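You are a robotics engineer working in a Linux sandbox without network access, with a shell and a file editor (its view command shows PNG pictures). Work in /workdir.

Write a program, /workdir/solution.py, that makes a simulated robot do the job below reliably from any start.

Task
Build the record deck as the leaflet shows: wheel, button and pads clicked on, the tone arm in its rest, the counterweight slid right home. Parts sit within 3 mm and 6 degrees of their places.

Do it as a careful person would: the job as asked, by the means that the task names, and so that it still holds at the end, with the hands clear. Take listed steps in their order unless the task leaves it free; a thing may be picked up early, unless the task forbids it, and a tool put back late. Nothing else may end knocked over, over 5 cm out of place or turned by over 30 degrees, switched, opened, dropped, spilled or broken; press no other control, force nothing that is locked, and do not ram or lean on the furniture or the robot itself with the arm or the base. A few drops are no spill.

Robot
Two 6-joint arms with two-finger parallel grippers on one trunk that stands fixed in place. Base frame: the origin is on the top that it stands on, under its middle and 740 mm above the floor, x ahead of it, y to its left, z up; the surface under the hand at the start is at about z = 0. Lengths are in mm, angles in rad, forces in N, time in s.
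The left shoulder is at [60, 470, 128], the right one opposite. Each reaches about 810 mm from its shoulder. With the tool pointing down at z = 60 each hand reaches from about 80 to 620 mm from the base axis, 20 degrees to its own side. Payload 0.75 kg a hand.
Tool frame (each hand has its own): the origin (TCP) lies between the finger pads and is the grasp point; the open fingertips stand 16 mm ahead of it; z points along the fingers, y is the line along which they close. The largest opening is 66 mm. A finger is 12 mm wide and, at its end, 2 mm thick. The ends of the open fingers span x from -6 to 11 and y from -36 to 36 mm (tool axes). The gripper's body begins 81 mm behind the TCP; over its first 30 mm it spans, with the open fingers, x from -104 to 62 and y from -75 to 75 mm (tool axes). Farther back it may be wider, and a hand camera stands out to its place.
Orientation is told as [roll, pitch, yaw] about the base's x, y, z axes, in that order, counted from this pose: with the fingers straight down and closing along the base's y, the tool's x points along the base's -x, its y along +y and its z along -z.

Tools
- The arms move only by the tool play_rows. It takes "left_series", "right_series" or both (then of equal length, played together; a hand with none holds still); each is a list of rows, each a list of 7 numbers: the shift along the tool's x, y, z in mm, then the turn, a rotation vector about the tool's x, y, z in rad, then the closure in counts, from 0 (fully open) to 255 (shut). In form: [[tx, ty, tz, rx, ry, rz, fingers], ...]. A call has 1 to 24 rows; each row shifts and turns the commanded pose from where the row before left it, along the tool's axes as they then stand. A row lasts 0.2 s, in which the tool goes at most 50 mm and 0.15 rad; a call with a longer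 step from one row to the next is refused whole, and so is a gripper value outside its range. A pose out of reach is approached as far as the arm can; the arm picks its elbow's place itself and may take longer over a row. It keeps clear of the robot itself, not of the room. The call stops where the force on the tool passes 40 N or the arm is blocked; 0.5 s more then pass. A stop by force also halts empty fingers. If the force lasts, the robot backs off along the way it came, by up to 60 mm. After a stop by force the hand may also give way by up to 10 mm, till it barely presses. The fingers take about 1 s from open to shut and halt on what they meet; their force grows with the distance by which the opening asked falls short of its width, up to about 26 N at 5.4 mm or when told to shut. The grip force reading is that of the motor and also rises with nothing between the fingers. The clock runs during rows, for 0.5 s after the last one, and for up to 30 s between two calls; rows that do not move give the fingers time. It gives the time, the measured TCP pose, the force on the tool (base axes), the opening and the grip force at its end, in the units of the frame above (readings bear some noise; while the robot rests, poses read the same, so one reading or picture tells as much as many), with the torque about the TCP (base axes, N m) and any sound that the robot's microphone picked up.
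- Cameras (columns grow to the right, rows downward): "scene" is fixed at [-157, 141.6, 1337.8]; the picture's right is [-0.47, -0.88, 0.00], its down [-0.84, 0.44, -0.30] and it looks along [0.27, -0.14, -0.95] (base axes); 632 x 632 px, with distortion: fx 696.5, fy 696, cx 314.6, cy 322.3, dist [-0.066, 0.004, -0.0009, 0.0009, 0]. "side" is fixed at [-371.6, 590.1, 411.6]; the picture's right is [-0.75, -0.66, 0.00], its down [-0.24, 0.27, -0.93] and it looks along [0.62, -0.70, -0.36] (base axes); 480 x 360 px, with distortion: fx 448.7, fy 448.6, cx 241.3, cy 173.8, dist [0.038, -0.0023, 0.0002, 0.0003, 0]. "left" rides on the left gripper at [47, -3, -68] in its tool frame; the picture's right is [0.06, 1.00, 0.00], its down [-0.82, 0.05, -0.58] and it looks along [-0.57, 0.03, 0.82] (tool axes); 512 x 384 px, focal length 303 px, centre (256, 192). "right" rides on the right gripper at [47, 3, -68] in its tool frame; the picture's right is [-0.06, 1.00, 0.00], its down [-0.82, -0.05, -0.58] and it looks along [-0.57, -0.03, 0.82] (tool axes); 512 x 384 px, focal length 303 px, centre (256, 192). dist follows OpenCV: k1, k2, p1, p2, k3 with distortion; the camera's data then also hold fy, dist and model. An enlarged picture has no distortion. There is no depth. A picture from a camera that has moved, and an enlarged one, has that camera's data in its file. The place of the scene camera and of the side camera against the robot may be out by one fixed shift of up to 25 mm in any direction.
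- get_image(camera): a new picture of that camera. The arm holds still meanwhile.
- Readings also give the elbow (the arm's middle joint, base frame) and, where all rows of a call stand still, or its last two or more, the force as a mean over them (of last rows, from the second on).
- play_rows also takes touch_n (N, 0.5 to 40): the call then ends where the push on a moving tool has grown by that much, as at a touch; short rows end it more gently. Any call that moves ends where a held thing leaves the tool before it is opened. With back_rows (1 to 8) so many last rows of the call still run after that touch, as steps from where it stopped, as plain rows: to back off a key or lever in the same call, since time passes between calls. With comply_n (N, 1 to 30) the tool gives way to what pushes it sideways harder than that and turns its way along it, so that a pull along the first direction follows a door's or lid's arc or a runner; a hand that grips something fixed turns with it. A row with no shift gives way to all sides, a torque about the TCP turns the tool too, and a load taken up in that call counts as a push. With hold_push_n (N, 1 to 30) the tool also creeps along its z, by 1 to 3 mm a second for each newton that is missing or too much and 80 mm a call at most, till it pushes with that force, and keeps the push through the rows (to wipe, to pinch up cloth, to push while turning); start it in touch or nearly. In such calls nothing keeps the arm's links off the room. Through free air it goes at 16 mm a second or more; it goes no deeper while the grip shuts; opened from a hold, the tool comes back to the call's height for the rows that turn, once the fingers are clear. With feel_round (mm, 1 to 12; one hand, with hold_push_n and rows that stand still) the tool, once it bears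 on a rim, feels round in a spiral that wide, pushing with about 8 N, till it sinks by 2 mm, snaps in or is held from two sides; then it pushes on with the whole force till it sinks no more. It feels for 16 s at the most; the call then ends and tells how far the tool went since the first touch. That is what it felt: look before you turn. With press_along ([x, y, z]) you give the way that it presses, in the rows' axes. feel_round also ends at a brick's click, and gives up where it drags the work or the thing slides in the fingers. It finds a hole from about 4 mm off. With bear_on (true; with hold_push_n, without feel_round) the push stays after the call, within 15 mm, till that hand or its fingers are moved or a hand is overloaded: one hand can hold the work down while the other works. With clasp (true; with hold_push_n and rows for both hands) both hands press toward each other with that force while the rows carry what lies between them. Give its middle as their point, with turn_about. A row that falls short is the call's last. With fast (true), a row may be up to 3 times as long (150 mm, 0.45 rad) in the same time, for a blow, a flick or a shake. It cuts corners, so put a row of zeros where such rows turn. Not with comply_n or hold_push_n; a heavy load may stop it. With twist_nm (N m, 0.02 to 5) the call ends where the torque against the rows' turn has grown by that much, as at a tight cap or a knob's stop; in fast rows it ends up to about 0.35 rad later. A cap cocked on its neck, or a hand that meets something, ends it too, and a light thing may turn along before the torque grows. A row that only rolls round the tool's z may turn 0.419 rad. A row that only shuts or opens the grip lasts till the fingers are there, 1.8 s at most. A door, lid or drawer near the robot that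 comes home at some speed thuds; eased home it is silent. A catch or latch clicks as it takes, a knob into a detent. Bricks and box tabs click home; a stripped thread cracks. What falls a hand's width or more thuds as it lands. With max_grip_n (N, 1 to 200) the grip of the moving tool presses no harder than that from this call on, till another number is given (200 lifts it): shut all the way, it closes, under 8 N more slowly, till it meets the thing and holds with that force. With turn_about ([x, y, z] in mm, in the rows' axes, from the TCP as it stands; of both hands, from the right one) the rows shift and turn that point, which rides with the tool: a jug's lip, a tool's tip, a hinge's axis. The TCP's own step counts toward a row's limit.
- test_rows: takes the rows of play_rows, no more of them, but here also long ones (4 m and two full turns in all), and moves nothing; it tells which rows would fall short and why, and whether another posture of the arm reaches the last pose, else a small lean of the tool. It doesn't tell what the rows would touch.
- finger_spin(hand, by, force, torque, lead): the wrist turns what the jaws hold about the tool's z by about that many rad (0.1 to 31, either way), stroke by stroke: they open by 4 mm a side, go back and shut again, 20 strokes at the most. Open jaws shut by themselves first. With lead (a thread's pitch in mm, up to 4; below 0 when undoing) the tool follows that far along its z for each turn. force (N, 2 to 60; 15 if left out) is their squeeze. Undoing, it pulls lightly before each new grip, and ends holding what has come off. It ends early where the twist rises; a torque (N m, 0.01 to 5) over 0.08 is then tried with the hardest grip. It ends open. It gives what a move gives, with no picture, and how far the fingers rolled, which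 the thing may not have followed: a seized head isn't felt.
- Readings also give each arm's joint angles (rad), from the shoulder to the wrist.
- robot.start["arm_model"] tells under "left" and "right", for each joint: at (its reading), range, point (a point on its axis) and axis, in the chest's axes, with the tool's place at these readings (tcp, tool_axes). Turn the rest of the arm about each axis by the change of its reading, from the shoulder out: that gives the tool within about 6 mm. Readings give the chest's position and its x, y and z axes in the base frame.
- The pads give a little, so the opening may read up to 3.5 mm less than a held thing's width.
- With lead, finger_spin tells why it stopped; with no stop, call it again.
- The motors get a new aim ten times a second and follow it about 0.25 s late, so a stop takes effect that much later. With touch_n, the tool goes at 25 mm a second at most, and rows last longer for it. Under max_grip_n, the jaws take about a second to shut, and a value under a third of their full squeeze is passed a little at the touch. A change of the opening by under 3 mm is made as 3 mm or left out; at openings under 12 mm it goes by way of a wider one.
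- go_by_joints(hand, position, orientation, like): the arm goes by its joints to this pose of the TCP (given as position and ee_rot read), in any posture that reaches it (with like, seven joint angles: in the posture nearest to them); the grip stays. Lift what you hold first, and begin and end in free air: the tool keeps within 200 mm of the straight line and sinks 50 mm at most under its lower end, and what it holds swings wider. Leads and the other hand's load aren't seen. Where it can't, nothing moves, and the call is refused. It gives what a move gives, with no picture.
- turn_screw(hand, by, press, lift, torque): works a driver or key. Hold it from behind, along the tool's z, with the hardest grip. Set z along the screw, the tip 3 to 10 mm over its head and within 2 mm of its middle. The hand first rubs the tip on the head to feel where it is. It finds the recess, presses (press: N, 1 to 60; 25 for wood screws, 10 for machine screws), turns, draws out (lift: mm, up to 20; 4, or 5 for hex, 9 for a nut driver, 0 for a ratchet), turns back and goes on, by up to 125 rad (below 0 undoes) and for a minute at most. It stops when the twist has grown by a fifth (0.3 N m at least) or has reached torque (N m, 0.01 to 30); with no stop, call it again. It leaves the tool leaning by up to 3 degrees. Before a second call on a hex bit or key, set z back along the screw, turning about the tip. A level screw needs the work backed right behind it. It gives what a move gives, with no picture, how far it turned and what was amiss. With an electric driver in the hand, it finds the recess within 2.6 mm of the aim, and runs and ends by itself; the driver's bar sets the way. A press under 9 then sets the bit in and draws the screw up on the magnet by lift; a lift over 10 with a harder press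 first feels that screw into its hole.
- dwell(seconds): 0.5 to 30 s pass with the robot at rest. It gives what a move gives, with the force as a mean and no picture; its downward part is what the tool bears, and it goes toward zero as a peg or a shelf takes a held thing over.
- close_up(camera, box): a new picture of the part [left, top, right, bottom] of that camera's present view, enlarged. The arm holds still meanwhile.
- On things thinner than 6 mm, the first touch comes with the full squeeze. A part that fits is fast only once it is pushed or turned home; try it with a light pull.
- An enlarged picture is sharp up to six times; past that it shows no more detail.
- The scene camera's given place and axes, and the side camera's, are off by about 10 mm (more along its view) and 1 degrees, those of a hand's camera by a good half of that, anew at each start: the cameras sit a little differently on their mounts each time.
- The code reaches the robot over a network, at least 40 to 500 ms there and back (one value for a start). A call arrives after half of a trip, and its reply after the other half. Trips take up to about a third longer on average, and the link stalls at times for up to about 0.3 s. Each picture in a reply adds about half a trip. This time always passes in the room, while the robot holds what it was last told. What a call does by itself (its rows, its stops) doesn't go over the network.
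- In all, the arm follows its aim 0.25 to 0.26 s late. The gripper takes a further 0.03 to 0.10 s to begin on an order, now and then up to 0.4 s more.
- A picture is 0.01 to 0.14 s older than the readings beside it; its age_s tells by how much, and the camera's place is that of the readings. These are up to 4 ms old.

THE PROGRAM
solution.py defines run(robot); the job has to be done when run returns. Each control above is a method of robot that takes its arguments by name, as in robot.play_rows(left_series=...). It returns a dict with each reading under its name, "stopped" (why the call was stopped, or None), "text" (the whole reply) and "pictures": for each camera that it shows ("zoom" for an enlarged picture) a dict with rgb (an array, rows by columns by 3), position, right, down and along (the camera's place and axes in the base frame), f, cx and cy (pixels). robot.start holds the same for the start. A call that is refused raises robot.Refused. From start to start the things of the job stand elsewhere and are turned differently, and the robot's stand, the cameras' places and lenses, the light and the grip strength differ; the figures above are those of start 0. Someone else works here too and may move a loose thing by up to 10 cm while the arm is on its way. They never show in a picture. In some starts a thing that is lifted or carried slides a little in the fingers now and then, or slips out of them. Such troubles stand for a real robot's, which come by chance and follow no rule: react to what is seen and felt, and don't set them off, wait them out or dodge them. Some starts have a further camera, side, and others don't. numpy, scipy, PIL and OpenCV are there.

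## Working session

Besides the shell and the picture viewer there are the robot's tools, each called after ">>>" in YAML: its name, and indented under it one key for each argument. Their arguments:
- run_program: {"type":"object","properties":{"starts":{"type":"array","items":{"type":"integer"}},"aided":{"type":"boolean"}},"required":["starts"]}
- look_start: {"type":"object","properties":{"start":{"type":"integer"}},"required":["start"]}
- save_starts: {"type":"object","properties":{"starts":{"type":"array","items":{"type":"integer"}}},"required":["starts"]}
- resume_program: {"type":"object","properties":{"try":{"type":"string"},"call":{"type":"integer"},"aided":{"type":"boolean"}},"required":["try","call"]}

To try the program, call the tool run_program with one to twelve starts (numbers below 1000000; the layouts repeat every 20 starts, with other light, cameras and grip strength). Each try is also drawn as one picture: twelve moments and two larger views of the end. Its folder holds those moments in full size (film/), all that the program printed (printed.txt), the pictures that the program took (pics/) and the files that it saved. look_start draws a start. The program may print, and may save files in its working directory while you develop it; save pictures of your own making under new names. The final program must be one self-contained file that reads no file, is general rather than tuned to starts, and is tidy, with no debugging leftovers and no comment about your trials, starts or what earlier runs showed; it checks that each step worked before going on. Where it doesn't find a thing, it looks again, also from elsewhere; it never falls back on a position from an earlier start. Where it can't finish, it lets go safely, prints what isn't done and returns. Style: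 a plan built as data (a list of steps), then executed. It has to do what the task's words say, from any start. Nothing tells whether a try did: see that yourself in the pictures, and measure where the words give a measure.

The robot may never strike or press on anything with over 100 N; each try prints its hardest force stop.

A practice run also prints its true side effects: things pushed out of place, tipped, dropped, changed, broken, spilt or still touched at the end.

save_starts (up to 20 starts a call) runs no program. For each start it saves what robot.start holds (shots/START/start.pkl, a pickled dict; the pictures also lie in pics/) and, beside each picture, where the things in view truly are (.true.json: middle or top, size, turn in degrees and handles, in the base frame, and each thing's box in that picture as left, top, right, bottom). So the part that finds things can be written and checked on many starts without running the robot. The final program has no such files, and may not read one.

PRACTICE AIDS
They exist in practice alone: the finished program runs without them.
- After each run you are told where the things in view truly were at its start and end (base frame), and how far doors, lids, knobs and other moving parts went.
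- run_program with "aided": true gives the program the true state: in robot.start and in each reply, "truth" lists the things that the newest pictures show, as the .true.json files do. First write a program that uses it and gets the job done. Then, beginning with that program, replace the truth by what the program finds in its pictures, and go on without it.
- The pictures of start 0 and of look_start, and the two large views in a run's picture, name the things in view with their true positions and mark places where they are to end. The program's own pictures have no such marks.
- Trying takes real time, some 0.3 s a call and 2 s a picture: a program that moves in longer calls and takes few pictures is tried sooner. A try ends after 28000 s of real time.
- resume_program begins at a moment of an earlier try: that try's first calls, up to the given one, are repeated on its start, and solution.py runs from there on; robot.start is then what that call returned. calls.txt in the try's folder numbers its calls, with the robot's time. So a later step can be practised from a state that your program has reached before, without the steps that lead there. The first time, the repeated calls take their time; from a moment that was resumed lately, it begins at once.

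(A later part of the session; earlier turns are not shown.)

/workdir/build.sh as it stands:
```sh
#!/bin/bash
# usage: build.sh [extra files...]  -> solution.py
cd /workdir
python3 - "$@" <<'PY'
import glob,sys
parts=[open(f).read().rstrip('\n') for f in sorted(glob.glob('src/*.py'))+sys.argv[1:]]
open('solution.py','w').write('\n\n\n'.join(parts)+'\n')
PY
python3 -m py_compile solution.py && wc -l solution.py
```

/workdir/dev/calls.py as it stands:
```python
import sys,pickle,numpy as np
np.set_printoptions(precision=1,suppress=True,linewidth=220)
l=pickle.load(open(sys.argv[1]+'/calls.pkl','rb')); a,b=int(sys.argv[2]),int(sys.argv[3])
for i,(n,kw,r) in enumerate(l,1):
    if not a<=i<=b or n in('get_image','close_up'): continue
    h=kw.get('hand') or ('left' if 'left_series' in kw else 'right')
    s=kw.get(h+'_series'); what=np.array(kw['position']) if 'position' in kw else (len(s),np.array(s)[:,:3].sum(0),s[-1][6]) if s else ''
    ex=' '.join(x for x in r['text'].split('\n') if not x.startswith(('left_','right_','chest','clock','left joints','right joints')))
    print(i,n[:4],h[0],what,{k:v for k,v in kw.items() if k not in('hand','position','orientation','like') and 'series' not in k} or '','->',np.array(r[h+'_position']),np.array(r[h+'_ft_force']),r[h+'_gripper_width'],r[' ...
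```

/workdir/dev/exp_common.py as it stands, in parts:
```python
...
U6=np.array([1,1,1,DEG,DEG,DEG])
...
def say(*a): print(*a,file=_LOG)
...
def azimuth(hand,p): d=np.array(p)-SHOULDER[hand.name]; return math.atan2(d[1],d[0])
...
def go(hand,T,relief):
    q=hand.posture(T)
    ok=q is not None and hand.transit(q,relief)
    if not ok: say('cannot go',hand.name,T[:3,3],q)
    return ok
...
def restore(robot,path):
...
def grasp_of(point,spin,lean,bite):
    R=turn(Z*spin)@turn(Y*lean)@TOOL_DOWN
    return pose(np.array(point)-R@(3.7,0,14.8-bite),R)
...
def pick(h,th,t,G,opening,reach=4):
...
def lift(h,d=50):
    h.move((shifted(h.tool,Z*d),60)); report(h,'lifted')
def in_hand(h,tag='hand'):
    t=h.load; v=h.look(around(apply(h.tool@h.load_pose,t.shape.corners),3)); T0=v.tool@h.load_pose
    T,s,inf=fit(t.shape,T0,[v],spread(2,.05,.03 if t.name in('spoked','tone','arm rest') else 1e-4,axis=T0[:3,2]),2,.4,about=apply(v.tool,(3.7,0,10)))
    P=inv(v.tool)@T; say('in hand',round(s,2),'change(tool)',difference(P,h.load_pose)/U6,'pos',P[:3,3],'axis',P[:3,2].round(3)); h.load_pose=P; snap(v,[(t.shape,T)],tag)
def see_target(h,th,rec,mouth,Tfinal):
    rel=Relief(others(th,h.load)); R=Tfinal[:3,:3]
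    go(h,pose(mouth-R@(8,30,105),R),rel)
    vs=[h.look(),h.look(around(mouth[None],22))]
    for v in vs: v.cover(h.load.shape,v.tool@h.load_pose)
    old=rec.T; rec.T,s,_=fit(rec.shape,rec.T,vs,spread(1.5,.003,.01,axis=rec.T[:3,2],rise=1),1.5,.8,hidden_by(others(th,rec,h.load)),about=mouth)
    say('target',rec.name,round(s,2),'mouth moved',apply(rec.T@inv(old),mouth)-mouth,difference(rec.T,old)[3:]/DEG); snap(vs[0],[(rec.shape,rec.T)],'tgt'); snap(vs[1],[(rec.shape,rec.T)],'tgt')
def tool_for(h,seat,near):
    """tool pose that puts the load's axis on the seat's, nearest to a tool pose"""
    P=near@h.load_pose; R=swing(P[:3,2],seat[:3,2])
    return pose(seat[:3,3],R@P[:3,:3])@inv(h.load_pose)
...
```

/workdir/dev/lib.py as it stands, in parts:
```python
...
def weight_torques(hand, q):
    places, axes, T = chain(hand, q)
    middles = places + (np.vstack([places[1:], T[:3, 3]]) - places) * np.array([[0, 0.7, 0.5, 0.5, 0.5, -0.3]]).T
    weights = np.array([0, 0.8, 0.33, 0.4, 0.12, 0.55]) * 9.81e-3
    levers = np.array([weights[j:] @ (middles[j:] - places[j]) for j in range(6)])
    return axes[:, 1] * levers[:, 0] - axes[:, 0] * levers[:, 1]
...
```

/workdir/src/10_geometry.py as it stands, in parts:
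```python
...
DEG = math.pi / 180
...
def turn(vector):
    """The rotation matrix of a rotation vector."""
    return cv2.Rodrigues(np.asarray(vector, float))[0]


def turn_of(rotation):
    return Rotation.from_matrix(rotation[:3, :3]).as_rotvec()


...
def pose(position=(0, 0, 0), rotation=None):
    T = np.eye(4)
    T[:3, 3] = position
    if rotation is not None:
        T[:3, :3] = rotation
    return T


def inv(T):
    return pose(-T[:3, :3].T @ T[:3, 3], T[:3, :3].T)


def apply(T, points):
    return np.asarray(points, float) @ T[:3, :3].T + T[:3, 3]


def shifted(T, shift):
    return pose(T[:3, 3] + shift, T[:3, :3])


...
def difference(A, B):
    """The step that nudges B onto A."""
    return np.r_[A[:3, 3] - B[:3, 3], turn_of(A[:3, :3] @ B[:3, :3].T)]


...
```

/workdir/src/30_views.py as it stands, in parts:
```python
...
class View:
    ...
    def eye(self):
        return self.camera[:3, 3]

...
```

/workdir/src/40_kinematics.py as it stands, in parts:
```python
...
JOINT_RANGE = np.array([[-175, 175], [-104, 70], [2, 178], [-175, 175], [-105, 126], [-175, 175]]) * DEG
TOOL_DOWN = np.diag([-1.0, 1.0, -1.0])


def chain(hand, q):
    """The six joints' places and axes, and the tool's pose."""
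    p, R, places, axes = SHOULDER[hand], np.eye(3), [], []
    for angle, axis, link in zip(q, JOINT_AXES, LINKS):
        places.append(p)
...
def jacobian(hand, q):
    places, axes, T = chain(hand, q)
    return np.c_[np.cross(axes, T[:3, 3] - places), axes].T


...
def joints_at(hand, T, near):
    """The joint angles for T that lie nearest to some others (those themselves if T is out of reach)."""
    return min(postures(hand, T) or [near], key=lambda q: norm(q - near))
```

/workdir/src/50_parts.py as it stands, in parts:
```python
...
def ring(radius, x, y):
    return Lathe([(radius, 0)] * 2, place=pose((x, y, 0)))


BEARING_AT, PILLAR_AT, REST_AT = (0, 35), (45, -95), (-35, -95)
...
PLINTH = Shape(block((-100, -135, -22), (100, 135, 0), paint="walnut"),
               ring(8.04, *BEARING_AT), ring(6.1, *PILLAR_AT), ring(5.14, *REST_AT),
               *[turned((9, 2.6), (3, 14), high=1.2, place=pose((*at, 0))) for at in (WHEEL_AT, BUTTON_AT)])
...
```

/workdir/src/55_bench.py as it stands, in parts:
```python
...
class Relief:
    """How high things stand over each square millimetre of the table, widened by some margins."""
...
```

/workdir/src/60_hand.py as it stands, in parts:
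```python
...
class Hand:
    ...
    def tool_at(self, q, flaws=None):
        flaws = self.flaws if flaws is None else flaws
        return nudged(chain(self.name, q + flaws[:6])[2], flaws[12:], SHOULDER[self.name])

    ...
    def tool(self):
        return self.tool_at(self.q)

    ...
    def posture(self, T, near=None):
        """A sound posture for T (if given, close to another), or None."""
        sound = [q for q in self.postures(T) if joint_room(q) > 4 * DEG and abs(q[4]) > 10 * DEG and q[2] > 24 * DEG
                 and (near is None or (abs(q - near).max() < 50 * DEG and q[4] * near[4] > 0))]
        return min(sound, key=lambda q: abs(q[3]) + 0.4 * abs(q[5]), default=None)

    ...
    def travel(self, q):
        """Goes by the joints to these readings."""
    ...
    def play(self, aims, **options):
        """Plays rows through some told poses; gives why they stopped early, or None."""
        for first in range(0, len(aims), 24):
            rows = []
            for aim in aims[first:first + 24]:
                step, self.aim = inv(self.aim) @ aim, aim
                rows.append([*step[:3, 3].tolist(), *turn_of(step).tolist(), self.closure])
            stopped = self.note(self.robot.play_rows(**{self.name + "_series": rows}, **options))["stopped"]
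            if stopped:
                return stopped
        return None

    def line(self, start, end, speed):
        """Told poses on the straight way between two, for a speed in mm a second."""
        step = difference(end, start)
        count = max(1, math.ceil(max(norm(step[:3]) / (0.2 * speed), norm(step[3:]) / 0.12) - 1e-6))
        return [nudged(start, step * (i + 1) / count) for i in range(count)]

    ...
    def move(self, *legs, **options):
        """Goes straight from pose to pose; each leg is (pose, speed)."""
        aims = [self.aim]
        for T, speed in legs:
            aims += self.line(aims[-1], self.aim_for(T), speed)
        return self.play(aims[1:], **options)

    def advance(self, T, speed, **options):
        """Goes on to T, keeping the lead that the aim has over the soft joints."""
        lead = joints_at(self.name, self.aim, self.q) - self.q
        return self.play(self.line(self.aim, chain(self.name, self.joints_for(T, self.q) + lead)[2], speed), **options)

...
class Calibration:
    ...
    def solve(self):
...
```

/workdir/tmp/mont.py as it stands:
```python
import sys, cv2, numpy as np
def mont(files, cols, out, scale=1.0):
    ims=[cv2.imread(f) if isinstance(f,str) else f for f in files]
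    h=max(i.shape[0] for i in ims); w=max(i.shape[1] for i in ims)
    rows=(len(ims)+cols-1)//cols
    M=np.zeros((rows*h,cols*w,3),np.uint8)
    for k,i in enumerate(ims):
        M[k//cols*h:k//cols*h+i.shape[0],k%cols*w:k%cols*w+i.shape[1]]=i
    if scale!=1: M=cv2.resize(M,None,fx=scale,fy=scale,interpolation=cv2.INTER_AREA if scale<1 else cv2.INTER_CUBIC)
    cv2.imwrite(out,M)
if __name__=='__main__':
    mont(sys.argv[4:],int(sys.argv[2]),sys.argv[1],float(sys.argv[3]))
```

>>> run_program:
  starts: [0,7,13]

```text
start 0: the program ran to its end; ended at 167 s after 96 calls; force stops 0; side effects: none; picture: runs/015_start0/film.png
truly, at the start (base frame, mm): brass bearing middle [186.0, -220.0, 24.0], turned -107.0 degrees; platter spindle middle [419.0, -274.0, 45.0], turned -104.0 degrees; spoked platter middle [340.0, 250.0, 31.0], turned -90.0 degrees; arm pillar middle [434.0, -340.0, 44.0], turned 39.0 degrees; arm rest middle [395.0, -235.0, 44.0], turned -90.0 degrees; silver tone arm middle [306.0, -375.0, 30.0], turned -90.0 degrees; counterweight middle [357.0, -269.0, 19.0], turned 109.0 degrees; drive wheel middle [131.0, -294.0, 12.0], turned 165.0 degrees; cream start button middle [322.0, -310.0, 17.0], turned -84.0 degrees; red record pad middle [151.0, 316.0, 10.0], turned 73.0 degrees; red record pad middle [42.0, 289.0, 6.0], turned -117.0 degrees; red record pad middle [204.0, 147.0, 14.0], turned -2.0 degrees; record deck plinth middle [270.0, -30.0, 26.0], turned -90.0 degrees; leaflet middle [562.0, 11.0, 133.0], turned -90.0 degrees; parts board middle [300.0, -310.0, 17.0], turned -90.0 degrees; parts board middle [300.0, 250.0, 14.0], turned -90.0 degrees
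truly, at the end (base frame, mm): brass bearing middle [186.0, -220.0, 24.0], turned -107.0 degrees; platter spindle middle [419.0, -274.0, 45.0], turned -104.0 degrees; spoked platter middle [340.0, 250.0, 31.0], turned -90.0 degrees; arm pillar middle [434.0, -340.0, 44.0], turned 39.0 degrees; arm rest middle [395.0, -235.0, 44.0], turned -90.0 degrees; silver tone arm middle [306.0, -375.0, 30.0], turned -90.0 degrees; counterweight middle [357.0, -269.0, 19.0], turned 109.0 degrees; drive wheel middle [131.0, -294.0, 12.0], turned 165.0 degrees; cream start button middle [322.0, -310.0, 17.0], turned -84.0 degrees; red record pad middle [151.0, 316.0, 10.0], turned 73.0 degrees; red record pad middle [42.0, 289.0, 6.0], turned -117.0 degrees; red record pad middle [204.0, 147.0, 14.0], turned -2.0 degrees; parts board middle [300.0, -310.0, 17.0], turned -90.0 degrees; parts board middle [300.0, 250.0, 14.0], turned -90.0 degrees

start 7: the program ran to its end; ended at 175 s after 96 calls; force stops 0; side effects: none; picture: runs/015_start7/film.png
truly, at the start (base frame, mm): brass bearing middle [210.0, -190.0, 24.0], turned 162.0 degrees; platter spindle middle [350.0, -172.0, 45.0], turned -159.0 degrees; spoked platter middle [389.0, 292.0, 31.0], turned -90.0 degrees; arm pillar middle [367.0, -237.0, 44.0], turned -165.0 degrees; arm rest middle [437.0, -193.0, 44.0], turned -89.0 degrees; silver tone arm middle [350.0, -334.0, 30.0], turned -89.0 degrees; counterweight middle [460.0, -285.0, 19.0], turned -172.0 degrees; drive wheel middle [187.0, -232.0, 12.0], turned 76.0 degrees; cream start button middle [331.0, -292.0, 17.0], turned 70.0 degrees; red record pad middle [233.0, 376.0, 14.0], turned -148.0 degrees; red record pad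 middle [90.0, 287.0, 6.0], turned -62.0 degrees; red record pad middle [212.0, 233.0, 14.0], turned -114.0 degrees; record deck plinth middle [320.0, 20.0, 26.0], turned -90.0 degrees; parts board middle [349.0, 292.0, 14.0], turned -90.0 degrees; leaflet middle [610.0, 32.0, 133.0], turned -90.0 degrees; parts board middle [343.0, -269.0, 17.0], turned -89.0 degrees
truly, at the end (base frame, mm): brass bearing middle [210.0, -190.0, 24.0], turned 162.0 degrees; platter spindle middle [350.0, -172.0, 45.0], turned -159.0 degrees; spoked platter middle [389.0, 292.0, 31.0], turned -90.0 degrees; arm pillar middle [367.0, -237.0, 44.0], turned -165.0 degrees; arm rest middle [437.0, -193.0, 44.0], turned -89.0 degrees; silver tone arm middle [350.0, -334.0, 30.0], turned -89.0 degrees; counterweight middle [460.0, -285.0, 19.0], turned -172.0 degrees; drive wheel middle [187.0, -232.0, 12.0], turned 76.0 degrees; cream start button middle [331.0, -292.0, 17.0], turned 70.0 degrees; red record pad middle [233.0, 376.0, 14.0], turned -148.0 degrees; red record pad middle [90.0, 287.0, 6.0], turned -62.0 degrees; red record pad middle [212.0, 233.0, 14.0], turned -114.0 degrees; parts board middle [349.0, 292.0, 14.0], turned -90.0 degrees; parts board middle [343.0, -269.0, 17.0], turned -89.0 degrees

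start 13: the program ran to its end; ended at 169 s after 96 calls; force stops 0; side effects: none; picture: runs/015_start13/film.png
truly, at the start (base frame, mm): brass bearing middle [208.0, -161.0, 24.0], turned -78.0 degrees; platter spindle middle [418.0, -245.0, 45.0], turned 21.0 degrees; spoked platter middle [340.0, 300.0, 31.0], turned -90.0 degrees; arm pillar middle [328.0, -165.0, 44.0], turned -56.0 degrees; arm rest middle [402.0, -200.0, 44.0], turned -92.0 degrees; silver tone arm middle [309.0, -337.0, 30.0], turned -92.0 degrees; counterweight middle [341.0, -263.0, 19.0], turned 139.0 degrees; drive wheel middle [138.0, -209.0, 12.0], turned -30.0 degrees; cream start button middle [285.0, -266.0, 17.0], turned -92.0 degrees; red record pad middle [222.0, 314.0, 14.0], turned 32.0 degrees; red record pad middle [165.0, 298.0, 14.0], turned 93.0 degrees; red record pad middle [164.0, 229.0, 14.0], turned -27.0 degrees; record deck plinth middle [270.0, 20.0, 26.0], turned -90.0 degrees; parts board middle [305.0, -272.0, 17.0], turned -92.0 degrees; leaflet middle [564.0, 29.0, 133.0], turned -90.0 degrees; parts board middle [300.0, 300.0, 14.0], turned -90.0 degrees
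truly, at the end (base frame, mm): brass bearing middle [208.0, -161.0, 24.0], turned -78.0 degrees; platter spindle middle [418.0, -245.0, 45.0], turned 21.0 degrees; spoked platter middle [340.0, 300.0, 31.0], turned -90.0 degrees; arm pillar middle [328.0, -165.0, 44.0], turned -56.0 degrees; arm rest middle [402.0, -200.0, 44.0], turned -92.0 degrees; silver tone arm middle [309.0, -337.0, 30.0], turned -92.0 degrees; counterweight middle [341.0, -263.0, 19.0], turned 139.0 degrees; drive wheel middle [138.0, -209.0, 12.0], turned -30.0 degrees; cream start button middle [285.0, -266.0, 17.0], turned -92.0 degrees; red record pad middle [222.0, 314.0, 14.0], turned 32.0 degrees; red record pad middle [165.0, 298.0, 14.0], turned 93.0 degrees; red record pad middle [164.0, 229.0, 14.0], turned -27.0 degrees; parts board middle [300.0, 300.0, 14.0], turned -90.0 degrees; parts board middle [305.0, -272.0, 17.0], turned -92.0 degrees
```

```bash
cd /workdir && cat > dev/fric2.py <<'EOF'
exec(open('/workdir/dev/lib.py').read())
for st in(0,7,13):
  rec=pickle.load(open(f'runs/015_start{st}/fric.pkl','rb'))
  for hand in('left','right'):
    R=[r for r in rec if r[0]==hand]; tau=np.array([weight_torques(hand,r[1]) for r in R]); dq=np.array([r[2] for r in R])/DEG; s=np.array([r[3] for r in R])
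    out=[]
    for j in range(6):
        A=np.c_[tau[:,j],s[:,j],s[:,j]*abs(tau[:,j])] if 0<j<5 else np.c_[s[:,j]]
        c=np.linalg.lstsq(A,dq[:,j],rcond=None)[0]; out.append(' '.join('%.2f'%x for x in c)+' (%.2f)'%np.std(dq[:,j]-A@c))
    print(st,hand[0],' | '.join(out))
print(tau.min(0),tau.max(0))
EOF
python3 dev/fric2.py
```

```text
0 l 0.20 (0.07) | -0.21 0.50 0.11 (0.10) | -0.12 0.22 0.09 (0.15) | -0.95 0.19 0.33 (0.16) | -0.49 0.23 0.05 (0.16) | 0.22 (0.24)
0 r 0.19 (0.08) | -0.21 0.58 0.08 (0.11) | -0.11 0.53 -0.04 (0.13) | -1.02 0.09 0.25 (0.15) | -0.39 0.33 -0.40 (0.14) | 0.18 (0.21)
7 l 0.17 (0.12) | -0.22 0.49 0.10 (0.13) | -0.11 0.69 -0.05 (0.18) | -0.71 0.21 -0.04 (0.13) | -0.42 0.25 0.05 (0.19) | 0.19 (0.21)
7 r 0.16 (0.10) | -0.20 0.51 0.10 (0.13) | -0.12 0.11 0.12 (0.17) | -0.88 0.11 0.30 (0.18) | -0.51 0.33 -0.26 (0.18) | 0.23 (0.22)
13 l 0.12 (0.09) | -0.21 0.64 0.08 (0.16) | -0.12 0.22 0.08 (0.17) | -0.83 0.14 0.33 (0.15) | -0.45 0.29 0.04 (0.20) | 0.24 (0.21)
13 r 0.19 (0.12) | -0.22 0.65 0.08 (0.13) | -0.09 0.21 0.08 (0.19) | -1.18 0.17 0.12 (0.16) | -0.60 0.24 -0.11 (0.16) | 0.30 (0.22)
[ 0.     1.146  2.662 -0.287 -0.357 -0.   ] [0.    7.148 3.536 0.29  0.338 0.   ]
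```

```bash
cd /workdir
cat >> src/40_kinematics.py <<'EOF'


def slack_band(hand, q):
    """The middle and the half width of the band in which a joint's aim can lie without moving it."""
    places, axes, T = chain(hand, q)
    middles = places + (np.vstack([places[1:], T[:3, 3]]) - places) * LINK_MIDDLES[:, None]
    levers = np.array([LINK_WEIGHTS[j:] @ (middles[j:] - places[j]) for j in range(6)])
    torques = axes[:, 1] * levers[:, 0] - axes[:, 0] * levers[:, 1]
    return -SAG * torques, FRICTION + FRICTION_UNDER_LOAD * abs(torques)
EOF
python3 - <<'EOF'
s=open('/workdir/src/40_kinematics.py').read()
s=s.replace("TOOL_DOWN = np.diag([-1.0, 1.0, -1.0])\n","""TOOL_DOWN = np.diag([-1.0, 1.0, -1.0])
LINK_WEIGHTS = np.array([0, 0.8, 0.33, 0.4, 0.12, 0.55]) * 9.81e-3
LINK_MIDDLES = np.array([0, 0.7, 0.5, 0.5, 0.5, -0.3])
SAG = np.array([0, 0.21, 0.11, 0.95, 0.47, 0]) * DEG
FRICTION = np.array([0.17, 0.55, 0.48, 0.17, 0.27, 0.22]) * DEG
FRICTION_UNDER_LOAD = np.array([0, 0.09, 0, 0, 0, 0]) * DEG
""")
open('/workdir/src/40_kinematics.py','w').write(s)
EOF
cat > dev/exp6.py <<'EOF'
def experiment(robot):
    hands,th,st=restore(robot,'/workdir/runs/011_start0/state.pkl'); L,h=hands
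    rel=Relief(th.values()); rng=np.random.default_rng(1)
    p=apply(th['plinth'].T,(0,0,0)); R=turn(Z*azimuth(h,p))@TOOL_DOWN
    go(h,pose(p+Z*150,R),rel); h.move((pose(p+Z*70,R),40))
    T0=h.tool; tipof=lambda q:apply(h.tool_at(q),(0,0,30))
    pats={'step':None,'alt2dec':np.linspace(2,0,11)*(-1)**np.arange(11),'alt3dec':np.linspace(3.5,0,16)*(-1)**np.arange(16),'alt1.3':np.r_[1.3*(-1)**np.arange(8),0],'p4dec':np.linspace(2,0,17)*np.array([1,1,-1,-1]*5)[:17],'creep':'c'}
    for js in([3,4],[0,4]):
      for name,pat in pats.items():
        errs=[]
        for k in range(7):
            goal=apply(T0,(*rng.uniform(-1.5,1.5,2),30)); J=np.array([(tipof(h.q+1e-4*e)-tipof(h.q))/1e-4 for e in np.eye(6)]).T
            d=np.zeros(6); d[js]=np.linalg.solve(J[:2,js],(goal-tipof(h.q))[:2]); mid,half=slack_band(h.name,h.q)
            base=joints_at(h.name,h.aim,h.q); base[1:3]=(h.q+mid)[1:3]; base[[0,3,4]]=(h.q+d+mid)[[0,3,4]]; m=np.zeros(6); m[js]=1
            if pat is None: qs=[base+np.sign(d)*half]*2
            elif isinstance(pat,str): qs=[base+.6*np.sign(d)*half]*12
            else: qs=[base+a*half*m for a in pat]
            h.play([chain(h.name,q)[2] for q in qs]); errs.append(R.T@(tipof(h.q)-goal))
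        e=np.array(errs); say(js,name,'mean',e.mean(0),'sd',e.std(0),'| rad',e[:,0],'tan',e[:,1])
EOF
./build.sh dev/exp_common.py dev/exp6.py
```

```text
1012 solution.py
```

>>> resume_program:
  try: "011_start0"
  call: 30

```text
start 0: the program ran to its end; ended at 286 s after 88 calls; force stops 0; side effects: none; picture: runs/016_start0/film.png
truly, at the start (base frame, mm): brass bearing middle [186.0, -220.0, 24.0], turned -107.0 degrees; platter spindle middle [419.0, -274.0, 45.0], turned -104.0 degrees; spoked platter middle [340.0, 250.0, 31.0], turned -90.0 degrees; arm pillar middle [434.0, -340.0, 44.0], turned 39.0 degrees; arm rest middle [395.0, -235.0, 44.0], turned -90.0 degrees; silver tone arm middle [306.0, -375.0, 30.0], turned -90.0 degrees; counterweight middle [357.0, -269.0, 19.0], turned 109.0 degrees; drive wheel middle [131.0, -294.0, 12.0], turned 165.0 degrees; cream start button middle [322.0, -310.0, 17.0], turned -84.0 degrees; red record pad middle [151.0, 316.0, 10.0], turned 73.0 degrees; red record pad middle [42.0, 289.0, 6.0], turned -117.0 degrees; red record pad middle [204.0, 147.0, 14.0], turned -2.0 degrees; record deck plinth middle [270.0, -30.0, 26.0], turned -90.0 degrees; leaflet middle [562.0, 11.0, 133.0], turned -90.0 degrees; parts board middle [300.0, -310.0, 17.0], turned -90.0 degrees; parts board middle [300.0, 250.0, 14.0], turned -90.0 degrees
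truly, at the end (base frame, mm): brass bearing middle [186.0, -220.0, 24.0], turned -107.0 degrees; platter spindle middle [419.0, -274.0, 45.0], turned -104.0 degrees; spoked platter middle [340.0, 250.0, 31.0], turned -90.0 degrees; arm pillar middle [434.0, -340.0, 44.0], turned 39.0 degrees; arm rest middle [395.0, -235.0, 44.0], turned -90.0 degrees; silver tone arm middle [306.0, -375.0, 30.0], turned -90.0 degrees; counterweight middle [357.0, -269.0, 19.0], turned 109.0 degrees; drive wheel middle [131.0, -294.0, 12.0], turned 165.0 degrees; cream start button middle [322.0, -310.0, 17.0], turned -84.0 degrees; red record pad middle [151.0, 316.0, 10.0], turned 73.0 degrees; red record pad middle [42.0, 289.0, 6.0], turned -117.0 degrees; red record pad middle [204.0, 147.0, 14.0], turned -2.0 degrees; record deck plinth middle [270.0, -30.0, 26.0], turned -90.0 degrees; leaflet middle [562.0, 11.0, 133.0], turned -90.0 degrees; parts board middle [300.0, 250.0, 14.0], turned -90.0 degrees; parts board middle [300.0, -310.0, 17.0], turned -90.0 degrees
```

```bash
cd /workdir && cut -c1-230 runs/016_start0/log.txt
```

```text
[3, 4] step mean [-0.28 -0.03  0.89] sd [0.61 0.44 0.59] | rad [ 0.32 -0.91 -0.48  0.32 -1.13  0.52 -0.58] tan [-0.16  0.86 -0.04  0.04 -0.73 -0.26  0.11]
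[3, 4] alt2dec mean [-0.05  0.12  3.31] sd [0.31 0.5  1.69] | rad [ 0.06 -0.22  0.4  -0.17  0.21 -0.63  0.02] tan [ 0.19  0.26  0.22  0.14 -0.83  0.99 -0.11]
[3, 4] alt3dec mean [-0.23 -0.06 10.4 ] sd [0.51 0.15 2.25] | rad [ 0.62 -0.78 -0.18 -0.88 -0.52 -0.18  0.31] tan [-0.17 -0.1  -0.02  0.14  0.02  0.08 -0.34]
[3, 4] alt1.3 mean [-1.19 -0.09 16.46] sd [0.43 0.3  0.36] | rad [-0.57 -0.86 -0.75 -1.3  -1.51 -1.56 -1.79] tan [-0.14 -0.45 -0.51  0.12 -0.02 -0.09  0.44]
[3, 4] p4dec mean [-2.44  0.11 14.82] sd [0.17 0.27 0.41] | rad [-2.52 -2.2  -2.2  -2.46 -2.51 -2.73 -2.49] tan [-0.35  0.21  0.05  0.11  0.6  -0.09  0.25]
[3, 4] creep mean [-2.04 -0.22 14.45] sd [0.5  0.2  0.13] | rad [-1.23 -2.89 -1.81 -1.65 -2.37 -2.   -2.32] tan [-0.48 -0.21 -0.53 -0.17 -0.17 -0.06  0.05]
[0, 4] step mean [-1.16  0.09 14.21] sd [0.68 0.23 0.11] | rad [-2.05 -2.   -0.7  -1.69 -0.84 -0.57 -0.26] tan [-0.12  0.11  0.    0.11  0.54 -0.23  0.2 ]
[0, 4] alt2dec mean [-2.75  0.68 14.12] sd [0.53 0.31 0.17] | rad [-3.33 -1.99 -2.72 -2.68 -2.07 -3.47 -2.98] tan [0.42 0.63 0.07 0.89 1.03 0.8  0.93]
[0, 4] alt3dec mean [-3.05  0.35 13.69] sd [0.47 0.28 0.43] | rad [-3.06 -2.6  -2.6  -3.27 -3.71 -2.5  -3.62] tan [ 0.32 -0.06  0.43  0.69  0.72 -0.01  0.34]
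[0, 4] alt1.3 mean [-3.11  0.24 12.24] sd [0.56 0.37 0.97] | rad [-2.73 -2.31 -2.63 -3.53 -3.17 -3.28 -4.08] tan [ 0.57  0.13 -0.   -0.05  0.08 -0.06  1.01]
[0, 4] p4dec mean [-3.52  0.47  7.22] sd [0.32 0.24 1.63] | rad [-3.28 -3.51 -3.69 -3.18 -3.15 -3.72 -4.11] tan [0.84 0.76 0.4  0.52 0.22 0.4  0.17]
[0, 4] creep mean [-3.7   0.28  3.74] sd [0.46 0.38 0.78] | rad [-3.68 -3.71 -3.98 -4.61 -3.54 -3.31 -3.08] tan [ 0.32  0.86 -0.31  0.35  0.68  0.11 -0.07]
calls 88 real 154.68612217903137
```

```bash
cd /workdir && cat > dev/exp7.py <<'EOF'
def experiment(robot):
    hands,th,st=restore(robot,'/workdir/runs/011_start0/state.pkl'); L,h=hands; robot.loud=True
    rel=Relief(th.values())
    p=apply(th['plinth'].T,(0,-40,0)); R=turn(Z*azimuth(h,p))@TOOL_DOWN; T=pose(p+Z*150,R)
    def probe(tag):
        a=h.aim; h.play(h.line(a,shifted(a,Z*40),60)+h.line(shifted(a,Z*40),shifted(a,-Z*20),40)); d=difference(h.aim,h.told); say(tag,R.T@d[:3],R.T@d[3:]/DEG); h.travel(h.posture(T))
    go(h,T,rel); probe('plain'); probe('plain')
    a=h.aim; h.play([a@pose((20,0,0),turn(Y*.1)),a]*3); probe('shift+turn')
    a=h.aim; h.play([a@pose((2,0,0),turn(Y*.01)),a@pose((-2,0,0),turn(-Y*.01))]*23+[a]); probe('dither y')
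    a=h.aim; h.play([a@pose((.04*k,0,0)) for k in range(1,72)]+[a]); probe('tiny shifts')
    a=h.aim; h.play([a@pose(rotation=turn(Y*.0004*k)) for k in range(1,72)]+[a]); probe('tiny turns')
    a=h.aim
    for k in range(8): h.play([a]*10)
    probe('still')
EOF
./build.sh dev/exp_common.py dev/exp7.py; python3 dev/calls.py runs/016_start0 3 88 | awk 'NR%4==1' | cut -c1-150
```

```text
1007 solution.py
3 play r (6, array([-20.6,   0.1, 117.3]), 0)  -> [269.1 -25.4 174.2] [2.  5.3 1.1] 66.0 46.4 
7 play r (2, array([ 2.3, -2.5,  0.4]), 0)  -> [268.7 -26.7 101.4] [2.5 3.8 0.3] 66.0 51.9 
11 play r (2, array([-2.9,  0.6,  0. ]), 0)  -> [267.7 -26.2 100.8] [1.2 3.5 0.3] 66.0 55.9 
15 play r (11, array([1.5, 0. , 0.6]), 0)  -> [268.2 -28.2  99.3] [1.2 2.7 0.3] 66.0 67.0 
19 play r (16, array([-1. ,  1.9,  0.6]), 0)  -> [267.1 -27.   95.1] [-0.2 -0.9 -0.1] 66.0 79.2 
23 play r (16, array([-1.5, -0.9, -0.2]), 0)  -> [268.5 -26.4  91.8] [0.6 1.  0.2] 66.0 94.3 
27 play r (9, array([0.7, 0.7, 1. ]), 0)  -> [268.  -28.4  86.2] [-1.  -1.1 -0.7] 66.0 106.7 
31 play r (9, array([-1.3,  0. , -0.1]), 0)  -> [268.  -25.9  85.8] [-0.7 -1.9  0.7] 66.0 116.2 
35 play r (17, array([-1.6, -1.2, -0.2]), 0)  -> [269.9 -26.3  88. ] [ 0.2 -0.9  0.1] 66.0 130.6 
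39 play r (17, array([1.5, 0.9, 0.4]), 0)  -> [267.  -26.2  87.7] [ 0.2 -0.8  0.1] 66.0 146.6 
43 play r (12, array([ 0.2,  3. , -0.2]), 0)  -> [267.3 -26.7  87.9] [-1.9 -2.6 -1.4] 66.0 158.5 
47 play r (2, array([ 0.6, -1.6,  0.1]), 0)  -> [269.3 -27.7  88.1] [-1.2 -2.1 -1. ] 66.0 168.5 
51 play r (2, array([-0.8, -0.5,  0. ]), 0)  -> [268.9 -27.4  88.2] [0.  0.2 1.1] 66.0 172.4 
55 play r (11, array([ 0.8, -0.9, -0.1]), 0)  -> [267.8 -26.5  88.5] [-1.4 -2.7 -0.9] 66.0 180.1 
59 play r (11, array([ 1.3,  0.1, -0.1]), 0)  -> [268.3 -26.3  88.2] [-0.4  0.5 -0.5] 66.0 191.2 
63 play r (16, array([-0.3,  0.5, -1.1]), 0)  -> [268.5 -25.4  88.6] [-0.2  0.4  0.5] 66.0 205.4 
67 play r (16, array([-0.2, -0.4, -0.7]), 0)  -> [269.1 -24.8  89.3] [0.2 0.1 0. ] 66.0 220.6 
71 play r (9, array([ 1.8,  0.6, -0.2]), 0)  -> [267.7 -25.7  89.9] [-0.5  0.3  0.4] 66.0 230.2 
75 play r (17, array([-1.6, -0.1, -2. ]), 0)  -> [268.6 -23.6  92.9] [-1.5 -3.4 -0.6] 66.0 241.3 
79 play r (17, array([ 0.6, -1.9, -0.8]), 0)  -> [269.6 -25.3  95.5] [-1.4 -3.5 -0.1] 66.0 257.3 
83 play r (12, array([ 0.2, -1. , -0.1]), 0)  -> [269.  -23.3  98.1] [-1.4 -1.9 -0.8] 66.0 271.2 
87 play r (12, array([-0.3, -1.2, -1.1]), 0)  -> [269.4 -24.7  99.5] [-2.5 -4.8 -0.7] 66.0 283.2 
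```

>>> resume_program:
  try: "011_start0"
  call: 30

```text
start 0: the program ran to its end; ended at 136 s after 32 calls; force stops 0; side effects: none; picture: runs/017_start0/film.png
truly, at the start (base frame, mm): brass bearing middle [186.0, -220.0, 24.0], turned -107.0 degrees; platter spindle middle [419.0, -274.0, 45.0], turned -104.0 degrees; spoked platter middle [340.0, 250.0, 31.0], turned -90.0 degrees; arm pillar middle [434.0, -340.0, 44.0], turned 39.0 degrees; arm rest middle [395.0, -235.0, 44.0], turned -90.0 degrees; silver tone arm middle [306.0, -375.0, 30.0], turned -90.0 degrees; counterweight middle [357.0, -269.0, 19.0], turned 109.0 degrees; drive wheel middle [131.0, -294.0, 12.0], turned 165.0 degrees; cream start button middle [322.0, -310.0, 17.0], turned -84.0 degrees; red record pad middle [151.0, 316.0, 10.0], turned 73.0 degrees; red record pad middle [42.0, 289.0, 6.0], turned -117.0 degrees; red record pad middle [204.0, 147.0, 14.0], turned -2.0 degrees; record deck plinth middle [270.0, -30.0, 26.0], turned -90.0 degrees; leaflet middle [562.0, 11.0, 133.0], turned -90.0 degrees; parts board middle [300.0, -310.0, 17.0], turned -90.0 degrees; parts board middle [300.0, 250.0, 14.0], turned -90.0 degrees
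truly, at the end (base frame, mm): brass bearing middle [186.0, -220.0, 24.0], turned -107.0 degrees; platter spindle middle [419.0, -274.0, 45.0], turned -104.0 degrees; spoked platter middle [340.0, 250.0, 31.0], turned -90.0 degrees; arm pillar middle [434.0, -340.0, 44.0], turned 39.0 degrees; arm rest middle [395.0, -235.0, 44.0], turned -90.0 degrees; silver tone arm middle [306.0, -375.0, 30.0], turned -90.0 degrees; counterweight middle [357.0, -269.0, 19.0], turned 109.0 degrees; drive wheel middle [131.0, -294.0, 12.0], turned 165.0 degrees; cream start button middle [322.0, -310.0, 17.0], turned -84.0 degrees; red record pad middle [151.0, 316.0, 10.0], turned 73.0 degrees; red record pad middle [42.0, 289.0, 6.0], turned -117.0 degrees; red record pad middle [204.0, 147.0, 14.0], turned -2.0 degrees; record deck plinth middle [270.0, -30.0, 26.0], turned -90.0 degrees; parts board middle [300.0, -310.0, 17.0], turned -90.0 degrees; leaflet middle [562.0, 11.0, 133.0], turned -90.0 degrees; parts board middle [300.0, 250.0, 14.0], turned -90.0 degrees
```

```bash
cd /workdir && cut -c1-230 runs/017_start0/log.txt
```

```text
plain [-1.1   1.14 -2.92] [-0.04 -0.56  0.07]
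plain [-0.79  1.09 -2.92] [-0.03 -0.56  0.01]
shift+turn [-1.1   1.14 -3.12] [-0.04 -0.62  0.07]
dither y [-0.58  0.41 -5.12] [-0.04 -0.67  0.01]
tiny shifts [ 2.6   0.65 -2.52] [-0.03 -0.44  0.18]
tiny turns [ 0.18  0.35 -7.62] [-0.04 -1.13  0.18]
still [ 0.14  0.48 -7.12] [-0.16 -1.07  0.18]
calls 32 real 61.195030212402344
```

```bash
cd /workdir && tail -n 12 runs/017_start0/calls.txt | cut -c1-260; grep -n "" runs/017_start0/printed.txt | head -5
```

```text
51 110.4 s play_rows
52 111.2 s go_by_joints
53 113.8 s play_rows
54 116.4 s play_rows
55 119.0 s play_rows
56 121.6 s play_rows
57 124.2 s play_rows
58 126.8 s play_rows
59 129.4 s play_rows
60 131.9 s play_rows
61 134.9 s play_rows
62 135.8 s go_by_joints
```

```bash
cd /workdir && cat > dev/exp7.py <<'EOF'
def experiment(robot):
    hands,th,st=restore(robot,'/workdir/runs/011_start0/state.pkl'); L,h=hands; robot.loud=True
    rel=Relief(th.values())
    p=apply(th['plinth'].T,(0,-200,0)); R=turn(Z*azimuth(h,p))@TOOL_DOWN; T=pose(p+Z*130,R)
    def probe(tag):
        a=h.aim; h.play(h.line(a,shifted(a,Z*50),100)+h.line(shifted(a,Z*50),shifted(a,-Z*20),60)); d=difference(h.aim,h.told); say(tag,R.T@d[:3],R.T@d[3:]/DEG); h.travel(h.posture(T))
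    go(h,T,rel); probe('plain'); probe('plain')
    for s in(.04,.06,.14,.26): a=h.aim; h.play([a@pose((s*k,0,0)) for k in range(1,96)]+[a]); probe('shifts %g'%s)
    for s in(.0004,.0006,.0014): a=h.aim; h.play([a@pose(rotation=turn(Y*s*k)) for k in range(1,96)]+[a]); probe('turns %g'%s)
    probe('plain')
EOF
./build.sh dev/exp_common.py dev/exp7.py
```

```text
1003 solution.py
```

>>> resume_program:
  try: "011_start0"
  call: 30

```text
start 0: the program ran to its end; ended at 227 s after 49 calls; force stops 0; side effects: none; picture: runs/018_start0/film.png
truly, at the start (base frame, mm): brass bearing middle [186.0, -220.0, 24.0], turned -107.0 degrees; platter spindle middle [419.0, -274.0, 45.0], turned -104.0 degrees; spoked platter middle [340.0, 250.0, 31.0], turned -90.0 degrees; arm pillar middle [434.0, -340.0, 44.0], turned 39.0 degrees; arm rest middle [395.0, -235.0, 44.0], turned -90.0 degrees; silver tone arm middle [306.0, -375.0, 30.0], turned -90.0 degrees; counterweight middle [357.0, -269.0, 19.0], turned 109.0 degrees; drive wheel middle [131.0, -294.0, 12.0], turned 165.0 degrees; cream start button middle [322.0, -310.0, 17.0], turned -84.0 degrees; red record pad middle [151.0, 316.0, 10.0], turned 73.0 degrees; red record pad middle [42.0, 289.0, 6.0], turned -117.0 degrees; red record pad middle [204.0, 147.0, 14.0], turned -2.0 degrees; record deck plinth middle [270.0, -30.0, 26.0], turned -90.0 degrees; leaflet middle [562.0, 11.0, 133.0], turned -90.0 degrees; parts board middle [300.0, -310.0, 17.0], turned -90.0 degrees; parts board middle [300.0, 250.0, 14.0], turned -90.0 degrees
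truly, at the end (base frame, mm): brass bearing middle [186.0, -220.0, 24.0], turned -107.0 degrees; platter spindle middle [419.0, -274.0, 45.0], turned -104.0 degrees; spoked platter middle [340.0, 250.0, 31.0], turned -90.0 degrees; arm pillar middle [434.0, -340.0, 44.0], turned 39.0 degrees; arm rest middle [395.0, -235.0, 44.0], turned -90.0 degrees; silver tone arm middle [306.0, -375.0, 30.0], turned -90.0 degrees; counterweight middle [357.0, -269.0, 19.0], turned 109.0 degrees; drive wheel middle [131.0, -294.0, 12.0], turned 165.0 degrees; cream start button middle [322.0, -310.0, 17.0], turned -84.0 degrees; red record pad middle [151.0, 316.0, 10.0], turned 73.0 degrees; red record pad middle [42.0, 289.0, 6.0], turned -117.0 degrees; red record pad middle [204.0, 147.0, 14.0], turned -2.0 degrees; parts board middle [300.0, -310.0, 17.0], turned -90.0 degrees; record deck plinth middle [270.0, -30.0, 26.0], turned -90.0 degrees; leaflet middle [562.0, 11.0, 133.0], turned -90.0 degrees; parts board middle [300.0, 250.0, 14.0], turned -90.0 degrees
```

```bash
cd /workdir && cut -c1-230 runs/018_start0/log.txt
```

```text
plain [-0.73 -0.02  0.83] [-0.04 -0.43 -0.02]
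plain [-0.88  0.11  0.43] [-0.04 -0.37 -0.02]
shifts 0.04 [2.45 0.11 0.53] [-0.04 -0.43 -0.02]
shifts 0.06 [-4.91  0.06  0.13] [-0.15 -0.31 -0.02]
shifts 0.14 [2.73 0.12 0.83] [-0.15 -0.48 -0.08]
shifts 0.26 [-4.43  0.31  0.63] [-0.15 -0.37 -0.02]
turns 0.0004 [-0.54  0.34  0.73] [-0.09  0.15  0.04]
turns 0.0006 [ 0.23  0.46 -0.07] [-0.14  0.26 -0.02]
turns 0.0014 [-0.46  0.28  0.83] [-0.15 -0.14 -0.02]
plain [-0.69  0.47  0.83] [-0.09 -0.14 -0.08]
calls 49 real 120.47357821464539
```

```bash
cd /workdir && python3 - <<'EOF'
s=open('/workdir/src/60_hand.py').read()
s=s.replace("""                step, self.aim = inv(self.aim) @ aim, aim
                rows.append([*step[:3, 3].tolist(), *turn_of(step).tolist(), self.closure])
""","""                step = inv(self.aim) @ aim
                shift, spin = step[:3, 3].round(1), turn_of(step).round(4)
                rows.append([*shift.tolist(), *spin.tolist(), self.closure])
                self.aim = self.aim @ pose(shift, turn(spin))
""")
open('/workdir/src/60_hand.py','w').write(s)
s=open('/workdir/dev/exp6.py').read()
s=s.replace("base[1:3]=(h.q+mid)[1:3]; ","").replace("    T0=h.tool;","    h.play([chain(h.name,h.q+slack_band(h.name,h.q)[0])[2]]*5); T0=h.tool;").replace("range(7)","range(8)")
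open('/workdir/dev/exp6.py','w').write(s)
EOF
./build.sh dev/exp_common.py dev/exp6.py
```

```text
1014 solution.py
```

>>> resume_program:
  try: "011_start0"
  call: 30

```text
start 0: the program ran to its end; ended at 322 s after 101 calls; force stops 0; side effects: none; picture: runs/019_start0/film.png
truly, at the start (base frame, mm): brass bearing middle [186.0, -220.0, 24.0], turned -107.0 degrees; platter spindle middle [419.0, -274.0, 45.0], turned -104.0 degrees; spoked platter middle [340.0, 250.0, 31.0], turned -90.0 degrees; arm pillar middle [434.0, -340.0, 44.0], turned 39.0 degrees; arm rest middle [395.0, -235.0, 44.0], turned -90.0 degrees; silver tone arm middle [306.0, -375.0, 30.0], turned -90.0 degrees; counterweight middle [357.0, -269.0, 19.0], turned 109.0 degrees; drive wheel middle [131.0, -294.0, 12.0], turned 165.0 degrees; cream start button middle [322.0, -310.0, 17.0], turned -84.0 degrees; red record pad middle [151.0, 316.0, 10.0], turned 73.0 degrees; red record pad middle [42.0, 289.0, 6.0], turned -117.0 degrees; red record pad middle [204.0, 147.0, 14.0], turned -2.0 degrees; record deck plinth middle [270.0, -30.0, 26.0], turned -90.0 degrees; leaflet middle [562.0, 11.0, 133.0], turned -90.0 degrees; parts board middle [300.0, -310.0, 17.0], turned -90.0 degrees; parts board middle [300.0, 250.0, 14.0], turned -90.0 degrees
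truly, at the end (base frame, mm): brass bearing middle [186.0, -220.0, 24.0], turned -107.0 degrees; platter spindle middle [419.0, -274.0, 45.0], turned -104.0 degrees; spoked platter middle [340.0, 250.0, 31.0], turned -90.0 degrees; arm pillar middle [434.0, -340.0, 44.0], turned 39.0 degrees; arm rest middle [395.0, -235.0, 44.0], turned -90.0 degrees; silver tone arm middle [306.0, -375.0, 30.0], turned -90.0 degrees; counterweight middle [357.0, -269.0, 19.0], turned 109.0 degrees; drive wheel middle [131.0, -294.0, 12.0], turned 165.0 degrees; cream start button middle [322.0, -310.0, 17.0], turned -84.0 degrees; red record pad middle [151.0, 316.0, 10.0], turned 73.0 degrees; red record pad middle [42.0, 289.0, 6.0], turned -117.0 degrees; red record pad middle [204.0, 147.0, 14.0], turned -2.0 degrees; record deck plinth middle [270.0, -30.0, 26.0], turned -90.0 degrees; leaflet middle [562.0, 11.0, 133.0], turned -90.0 degrees; parts board middle [300.0, -310.0, 17.0], turned -90.0 degrees; parts board middle [300.0, 250.0, 14.0], turned -90.0 degrees
```

```bash
cd /workdir && cut -c1-230 runs/019_start0/log.txt
```

```text
[3, 4] step mean [-0.17 -0.19 -0.46] sd [0.76 0.38 0.25] | rad [ 0.31 -0.9   1.19 -0.15  0.63 -1.02 -0.81 -0.64] tan [-0.19 -0.5  -0.47  0.37 -0.22 -0.56 -0.47  0.49]
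[3, 4] alt2dec mean [-0.2   0.05 -1.44] sd [0.5  0.33 0.25] | rad [-0.17  0.48  0.29  0.38 -0.58 -0.89 -0.28 -0.81] tan [ 0.48 -0.27  0.03 -0.42  0.27  0.2  -0.34  0.42]
[3, 4] alt3dec mean [-0.36  0.2  -2.2 ] sd [0.44 0.16 0.16] | rad [-0.83  0.04 -0.71 -0.02 -1.13 -0.26 -0.06  0.1 ] tan [ 0.12  0.15  0.08  0.16  0.23  0.51 -0.03  0.41]
[3, 4] alt1.3 mean [-0.53  0.17 -2.45] sd [0.34 0.19 0.16] | rad [-0.21 -0.74 -0.57 -0.23 -0.43 -0.12 -1.21 -0.77] tan [0.1  0.22 0.11 0.08 0.1  0.65 0.01 0.09]
[3, 4] p4dec mean [-0.62  0.34 -2.67] sd [0.4  0.36 0.08] | rad [-0.53 -0.62 -0.46 -0.49 -0.15 -1.34 -0.23 -1.19] tan [ 0.39  0.57 -0.07 -0.34  0.45  0.88  0.37  0.46]
[3, 4] creep mean [-0.81  0.55 -2.73] sd [0.32 0.42 0.23] | rad [-0.7  -0.4  -0.8  -0.83 -0.91 -0.39 -1.48 -0.99] tan [0.45 0.25 0.47 0.08 0.72 0.98 1.36 0.07]
[0, 4] step mean [-0.59  0.07 -2.58] sd [0.59 0.18 0.11] | rad [-0.53  0.43 -0.38 -1.07 -0.8  -0.85 -1.58  0.02] tan [-0.12 -0.24  0.21 -0.04  0.34  0.23  0.06  0.15]
[0, 4] alt2dec mean [-1.16  0.21 -2.71] sd [0.4  0.43 0.15] | rad [-1.46 -0.47 -1.7  -1.46 -0.68 -0.91 -1.42 -1.19] tan [-0.52  0.85  0.11  0.27 -0.34  0.56  0.43  0.38]
[0, 4] alt3dec mean [-1.08  0.21 -2.85] sd [0.42 0.28 0.23] | rad [-0.88 -1.72 -0.5  -1.29 -1.29 -0.42 -1.44 -1.08] tan [ 0.43  0.2   0.65  0.11  0.11  0.47 -0.07 -0.25]
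[0, 4] alt1.3 mean [-1.3  -0.01 -3.08] sd [0.24 0.46 0.15] | rad [-1.41 -0.87 -1.28 -1.46 -1.16 -1.56 -1.61 -1.04] tan [-0.56 -0.25  0.82  0.04 -0.27 -0.19  0.66 -0.32]
[0, 4] p4dec mean [-1.4   0.22 -2.47] sd [0.35 0.25 0.35] | rad [-1.43 -0.74 -1.69 -1.29 -1.98 -1.48 -1.49 -1.06] tan [ 0.29 -0.21  0.48  0.25  0.31  0.54 -0.15  0.27]
[0, 4] creep mean [-1.26  0.06 -2.47] sd [0.45 0.39 0.22] | rad [-1.36 -0.98 -0.68 -1.63 -0.9  -2.21 -1.21 -1.12] tan [ 0.17  0.23 -0.2  -0.53  0.88  0.2  -0.16 -0.11]
calls 101 real 189.64641690254211
```

```bash
cd /workdir
cat > dev/exp8.py <<'EOF'
STIFF=np.array([4,5.1,4.3,1.25,1.25,1.25])*1000/DEG
LIGHT=np.array([1,0,0,1,1,0])
def fmt(v): return '('+' '.join('%.1f'%x for x in v)+')'
def tipv(h,seat): return (inv(seat)@h.tool@h.load_pose)[:3,3]
def shake(h,base,amp,n=6):
    half=slack_band(h.name,h.q)[1]
    h.play([chain(h.name,base+amp*half*LIGHT*(-1)**k)[2] for k in range(n)]+[chain(h.name,base)[2]])
def bear(h,seat,near,F,off=(0,0,0),amp=1.3):
    p=tipv(h,seat); P=h.tool@h.load_pose; mid,half=slack_band(h.name,h.q)
    at=P[:3,3]; J=jacobian(h.name,h.q); Jv=J[:3]+np.cross(J[3:].T,at-h.told[:3,3]).T
    e=seat[:3,:3]@(np.r_[-p[:2],0]+off); C=Jv@(Jv.T/STIFF[:,None])
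    push=Jv.T@(-F*seat[:3,2])/STIFF; side=Jv.T@np.linalg.solve(C,e)/STIFF
    shake(h,h.q+mid+push+side,amp)
def experiment(robot):
    hands,th,st=restore(robot,'/workdir/runs/011_start0/state.pkl'); L,h=hands; robot.loud=True
    name,rec,at,depth,tipz,bite,op=('bearing','plinth',(*BEARING_AT,-22),22,23,8,44)
    t=th[name]; az=azimuth(h,t.T[:3,3]); t.T=pose(t.T[:3,3]); rec=th[rec]
    pick(h,th,t,grasp_of((0,0,tipz),az,0,0),op); lift(h,60); in_hand(h)
    S=pose(at); seat=rec.T@S; az=azimuth(h,seat[:3,3]); near=pose((0,0,0),turn(Z*az)@TOOL_DOWN)
    see_target(h,th,rec,apply(seat,(0,0,depth)),tool_for(h,seat,near)); seat=rec.T@S@pose((0,0,depth),turn(Z*az)); say('CALL',robot.n)
    for off in((0,0),(.8,0),(-.8,0),(0,.8),(0,-.8),(1.4,0),(0,1.4),(0,0)):
        T=tool_for(h,seat,near); h.move((shifted(T,Z*70),80)); in_hand(h); P=h.load_pose
        o=seat[:3,:3]@(*off,0); T=shifted(tool_for(h,seat,near),o); log=[]
        h.move((shifted(T,Z*22),40)); log.append(fmt(tipv(h,seat)))
        h.advance(shifted(T,Z*10),25); log.append(fmt(tipv(h,seat)))
        h.advance(shifted(T,-Z*1.5),20); log.append(fmt(tipv(h,seat))+'F%.0f'%h.reply['right_ft_force'][2])
        for k in range(4):
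            if tipv(h,seat)[2]<-5: break
            bear(h,seat,near,13,(*off,0)); log.append(fmt(tipv(h,seat))+'F%.0f'%h.reply['right_ft_force'][2])
        say('OFF',off,' '.join(log))
EOF
python3 - <<'EOF'
s=open('/workdir/dev/exp_common.py').read()
s=s.replace("say('in hand',round(s,2),'change(tool)',difference(P,h.load_pose)/U6,'pos',P[:3,3],'axis',P[:3,2].round(3))","say('in hand',round(s,2),'pos',P[:3,3],'tilt',P[:2,2]/DEG)")
open('/workdir/dev/exp_common.py','w').write(s)
s=open('/workdir/src/50_parts.py').read()
s=s.replace("ring(8.04, *BEARING_AT)","ring(8.5, *BEARING_AT)")
open('/workdir/src/50_parts.py','w').write(s)
EOF
./build.sh dev/exp_common.py dev/exp8.py
```

```text
1025 solution.py
```

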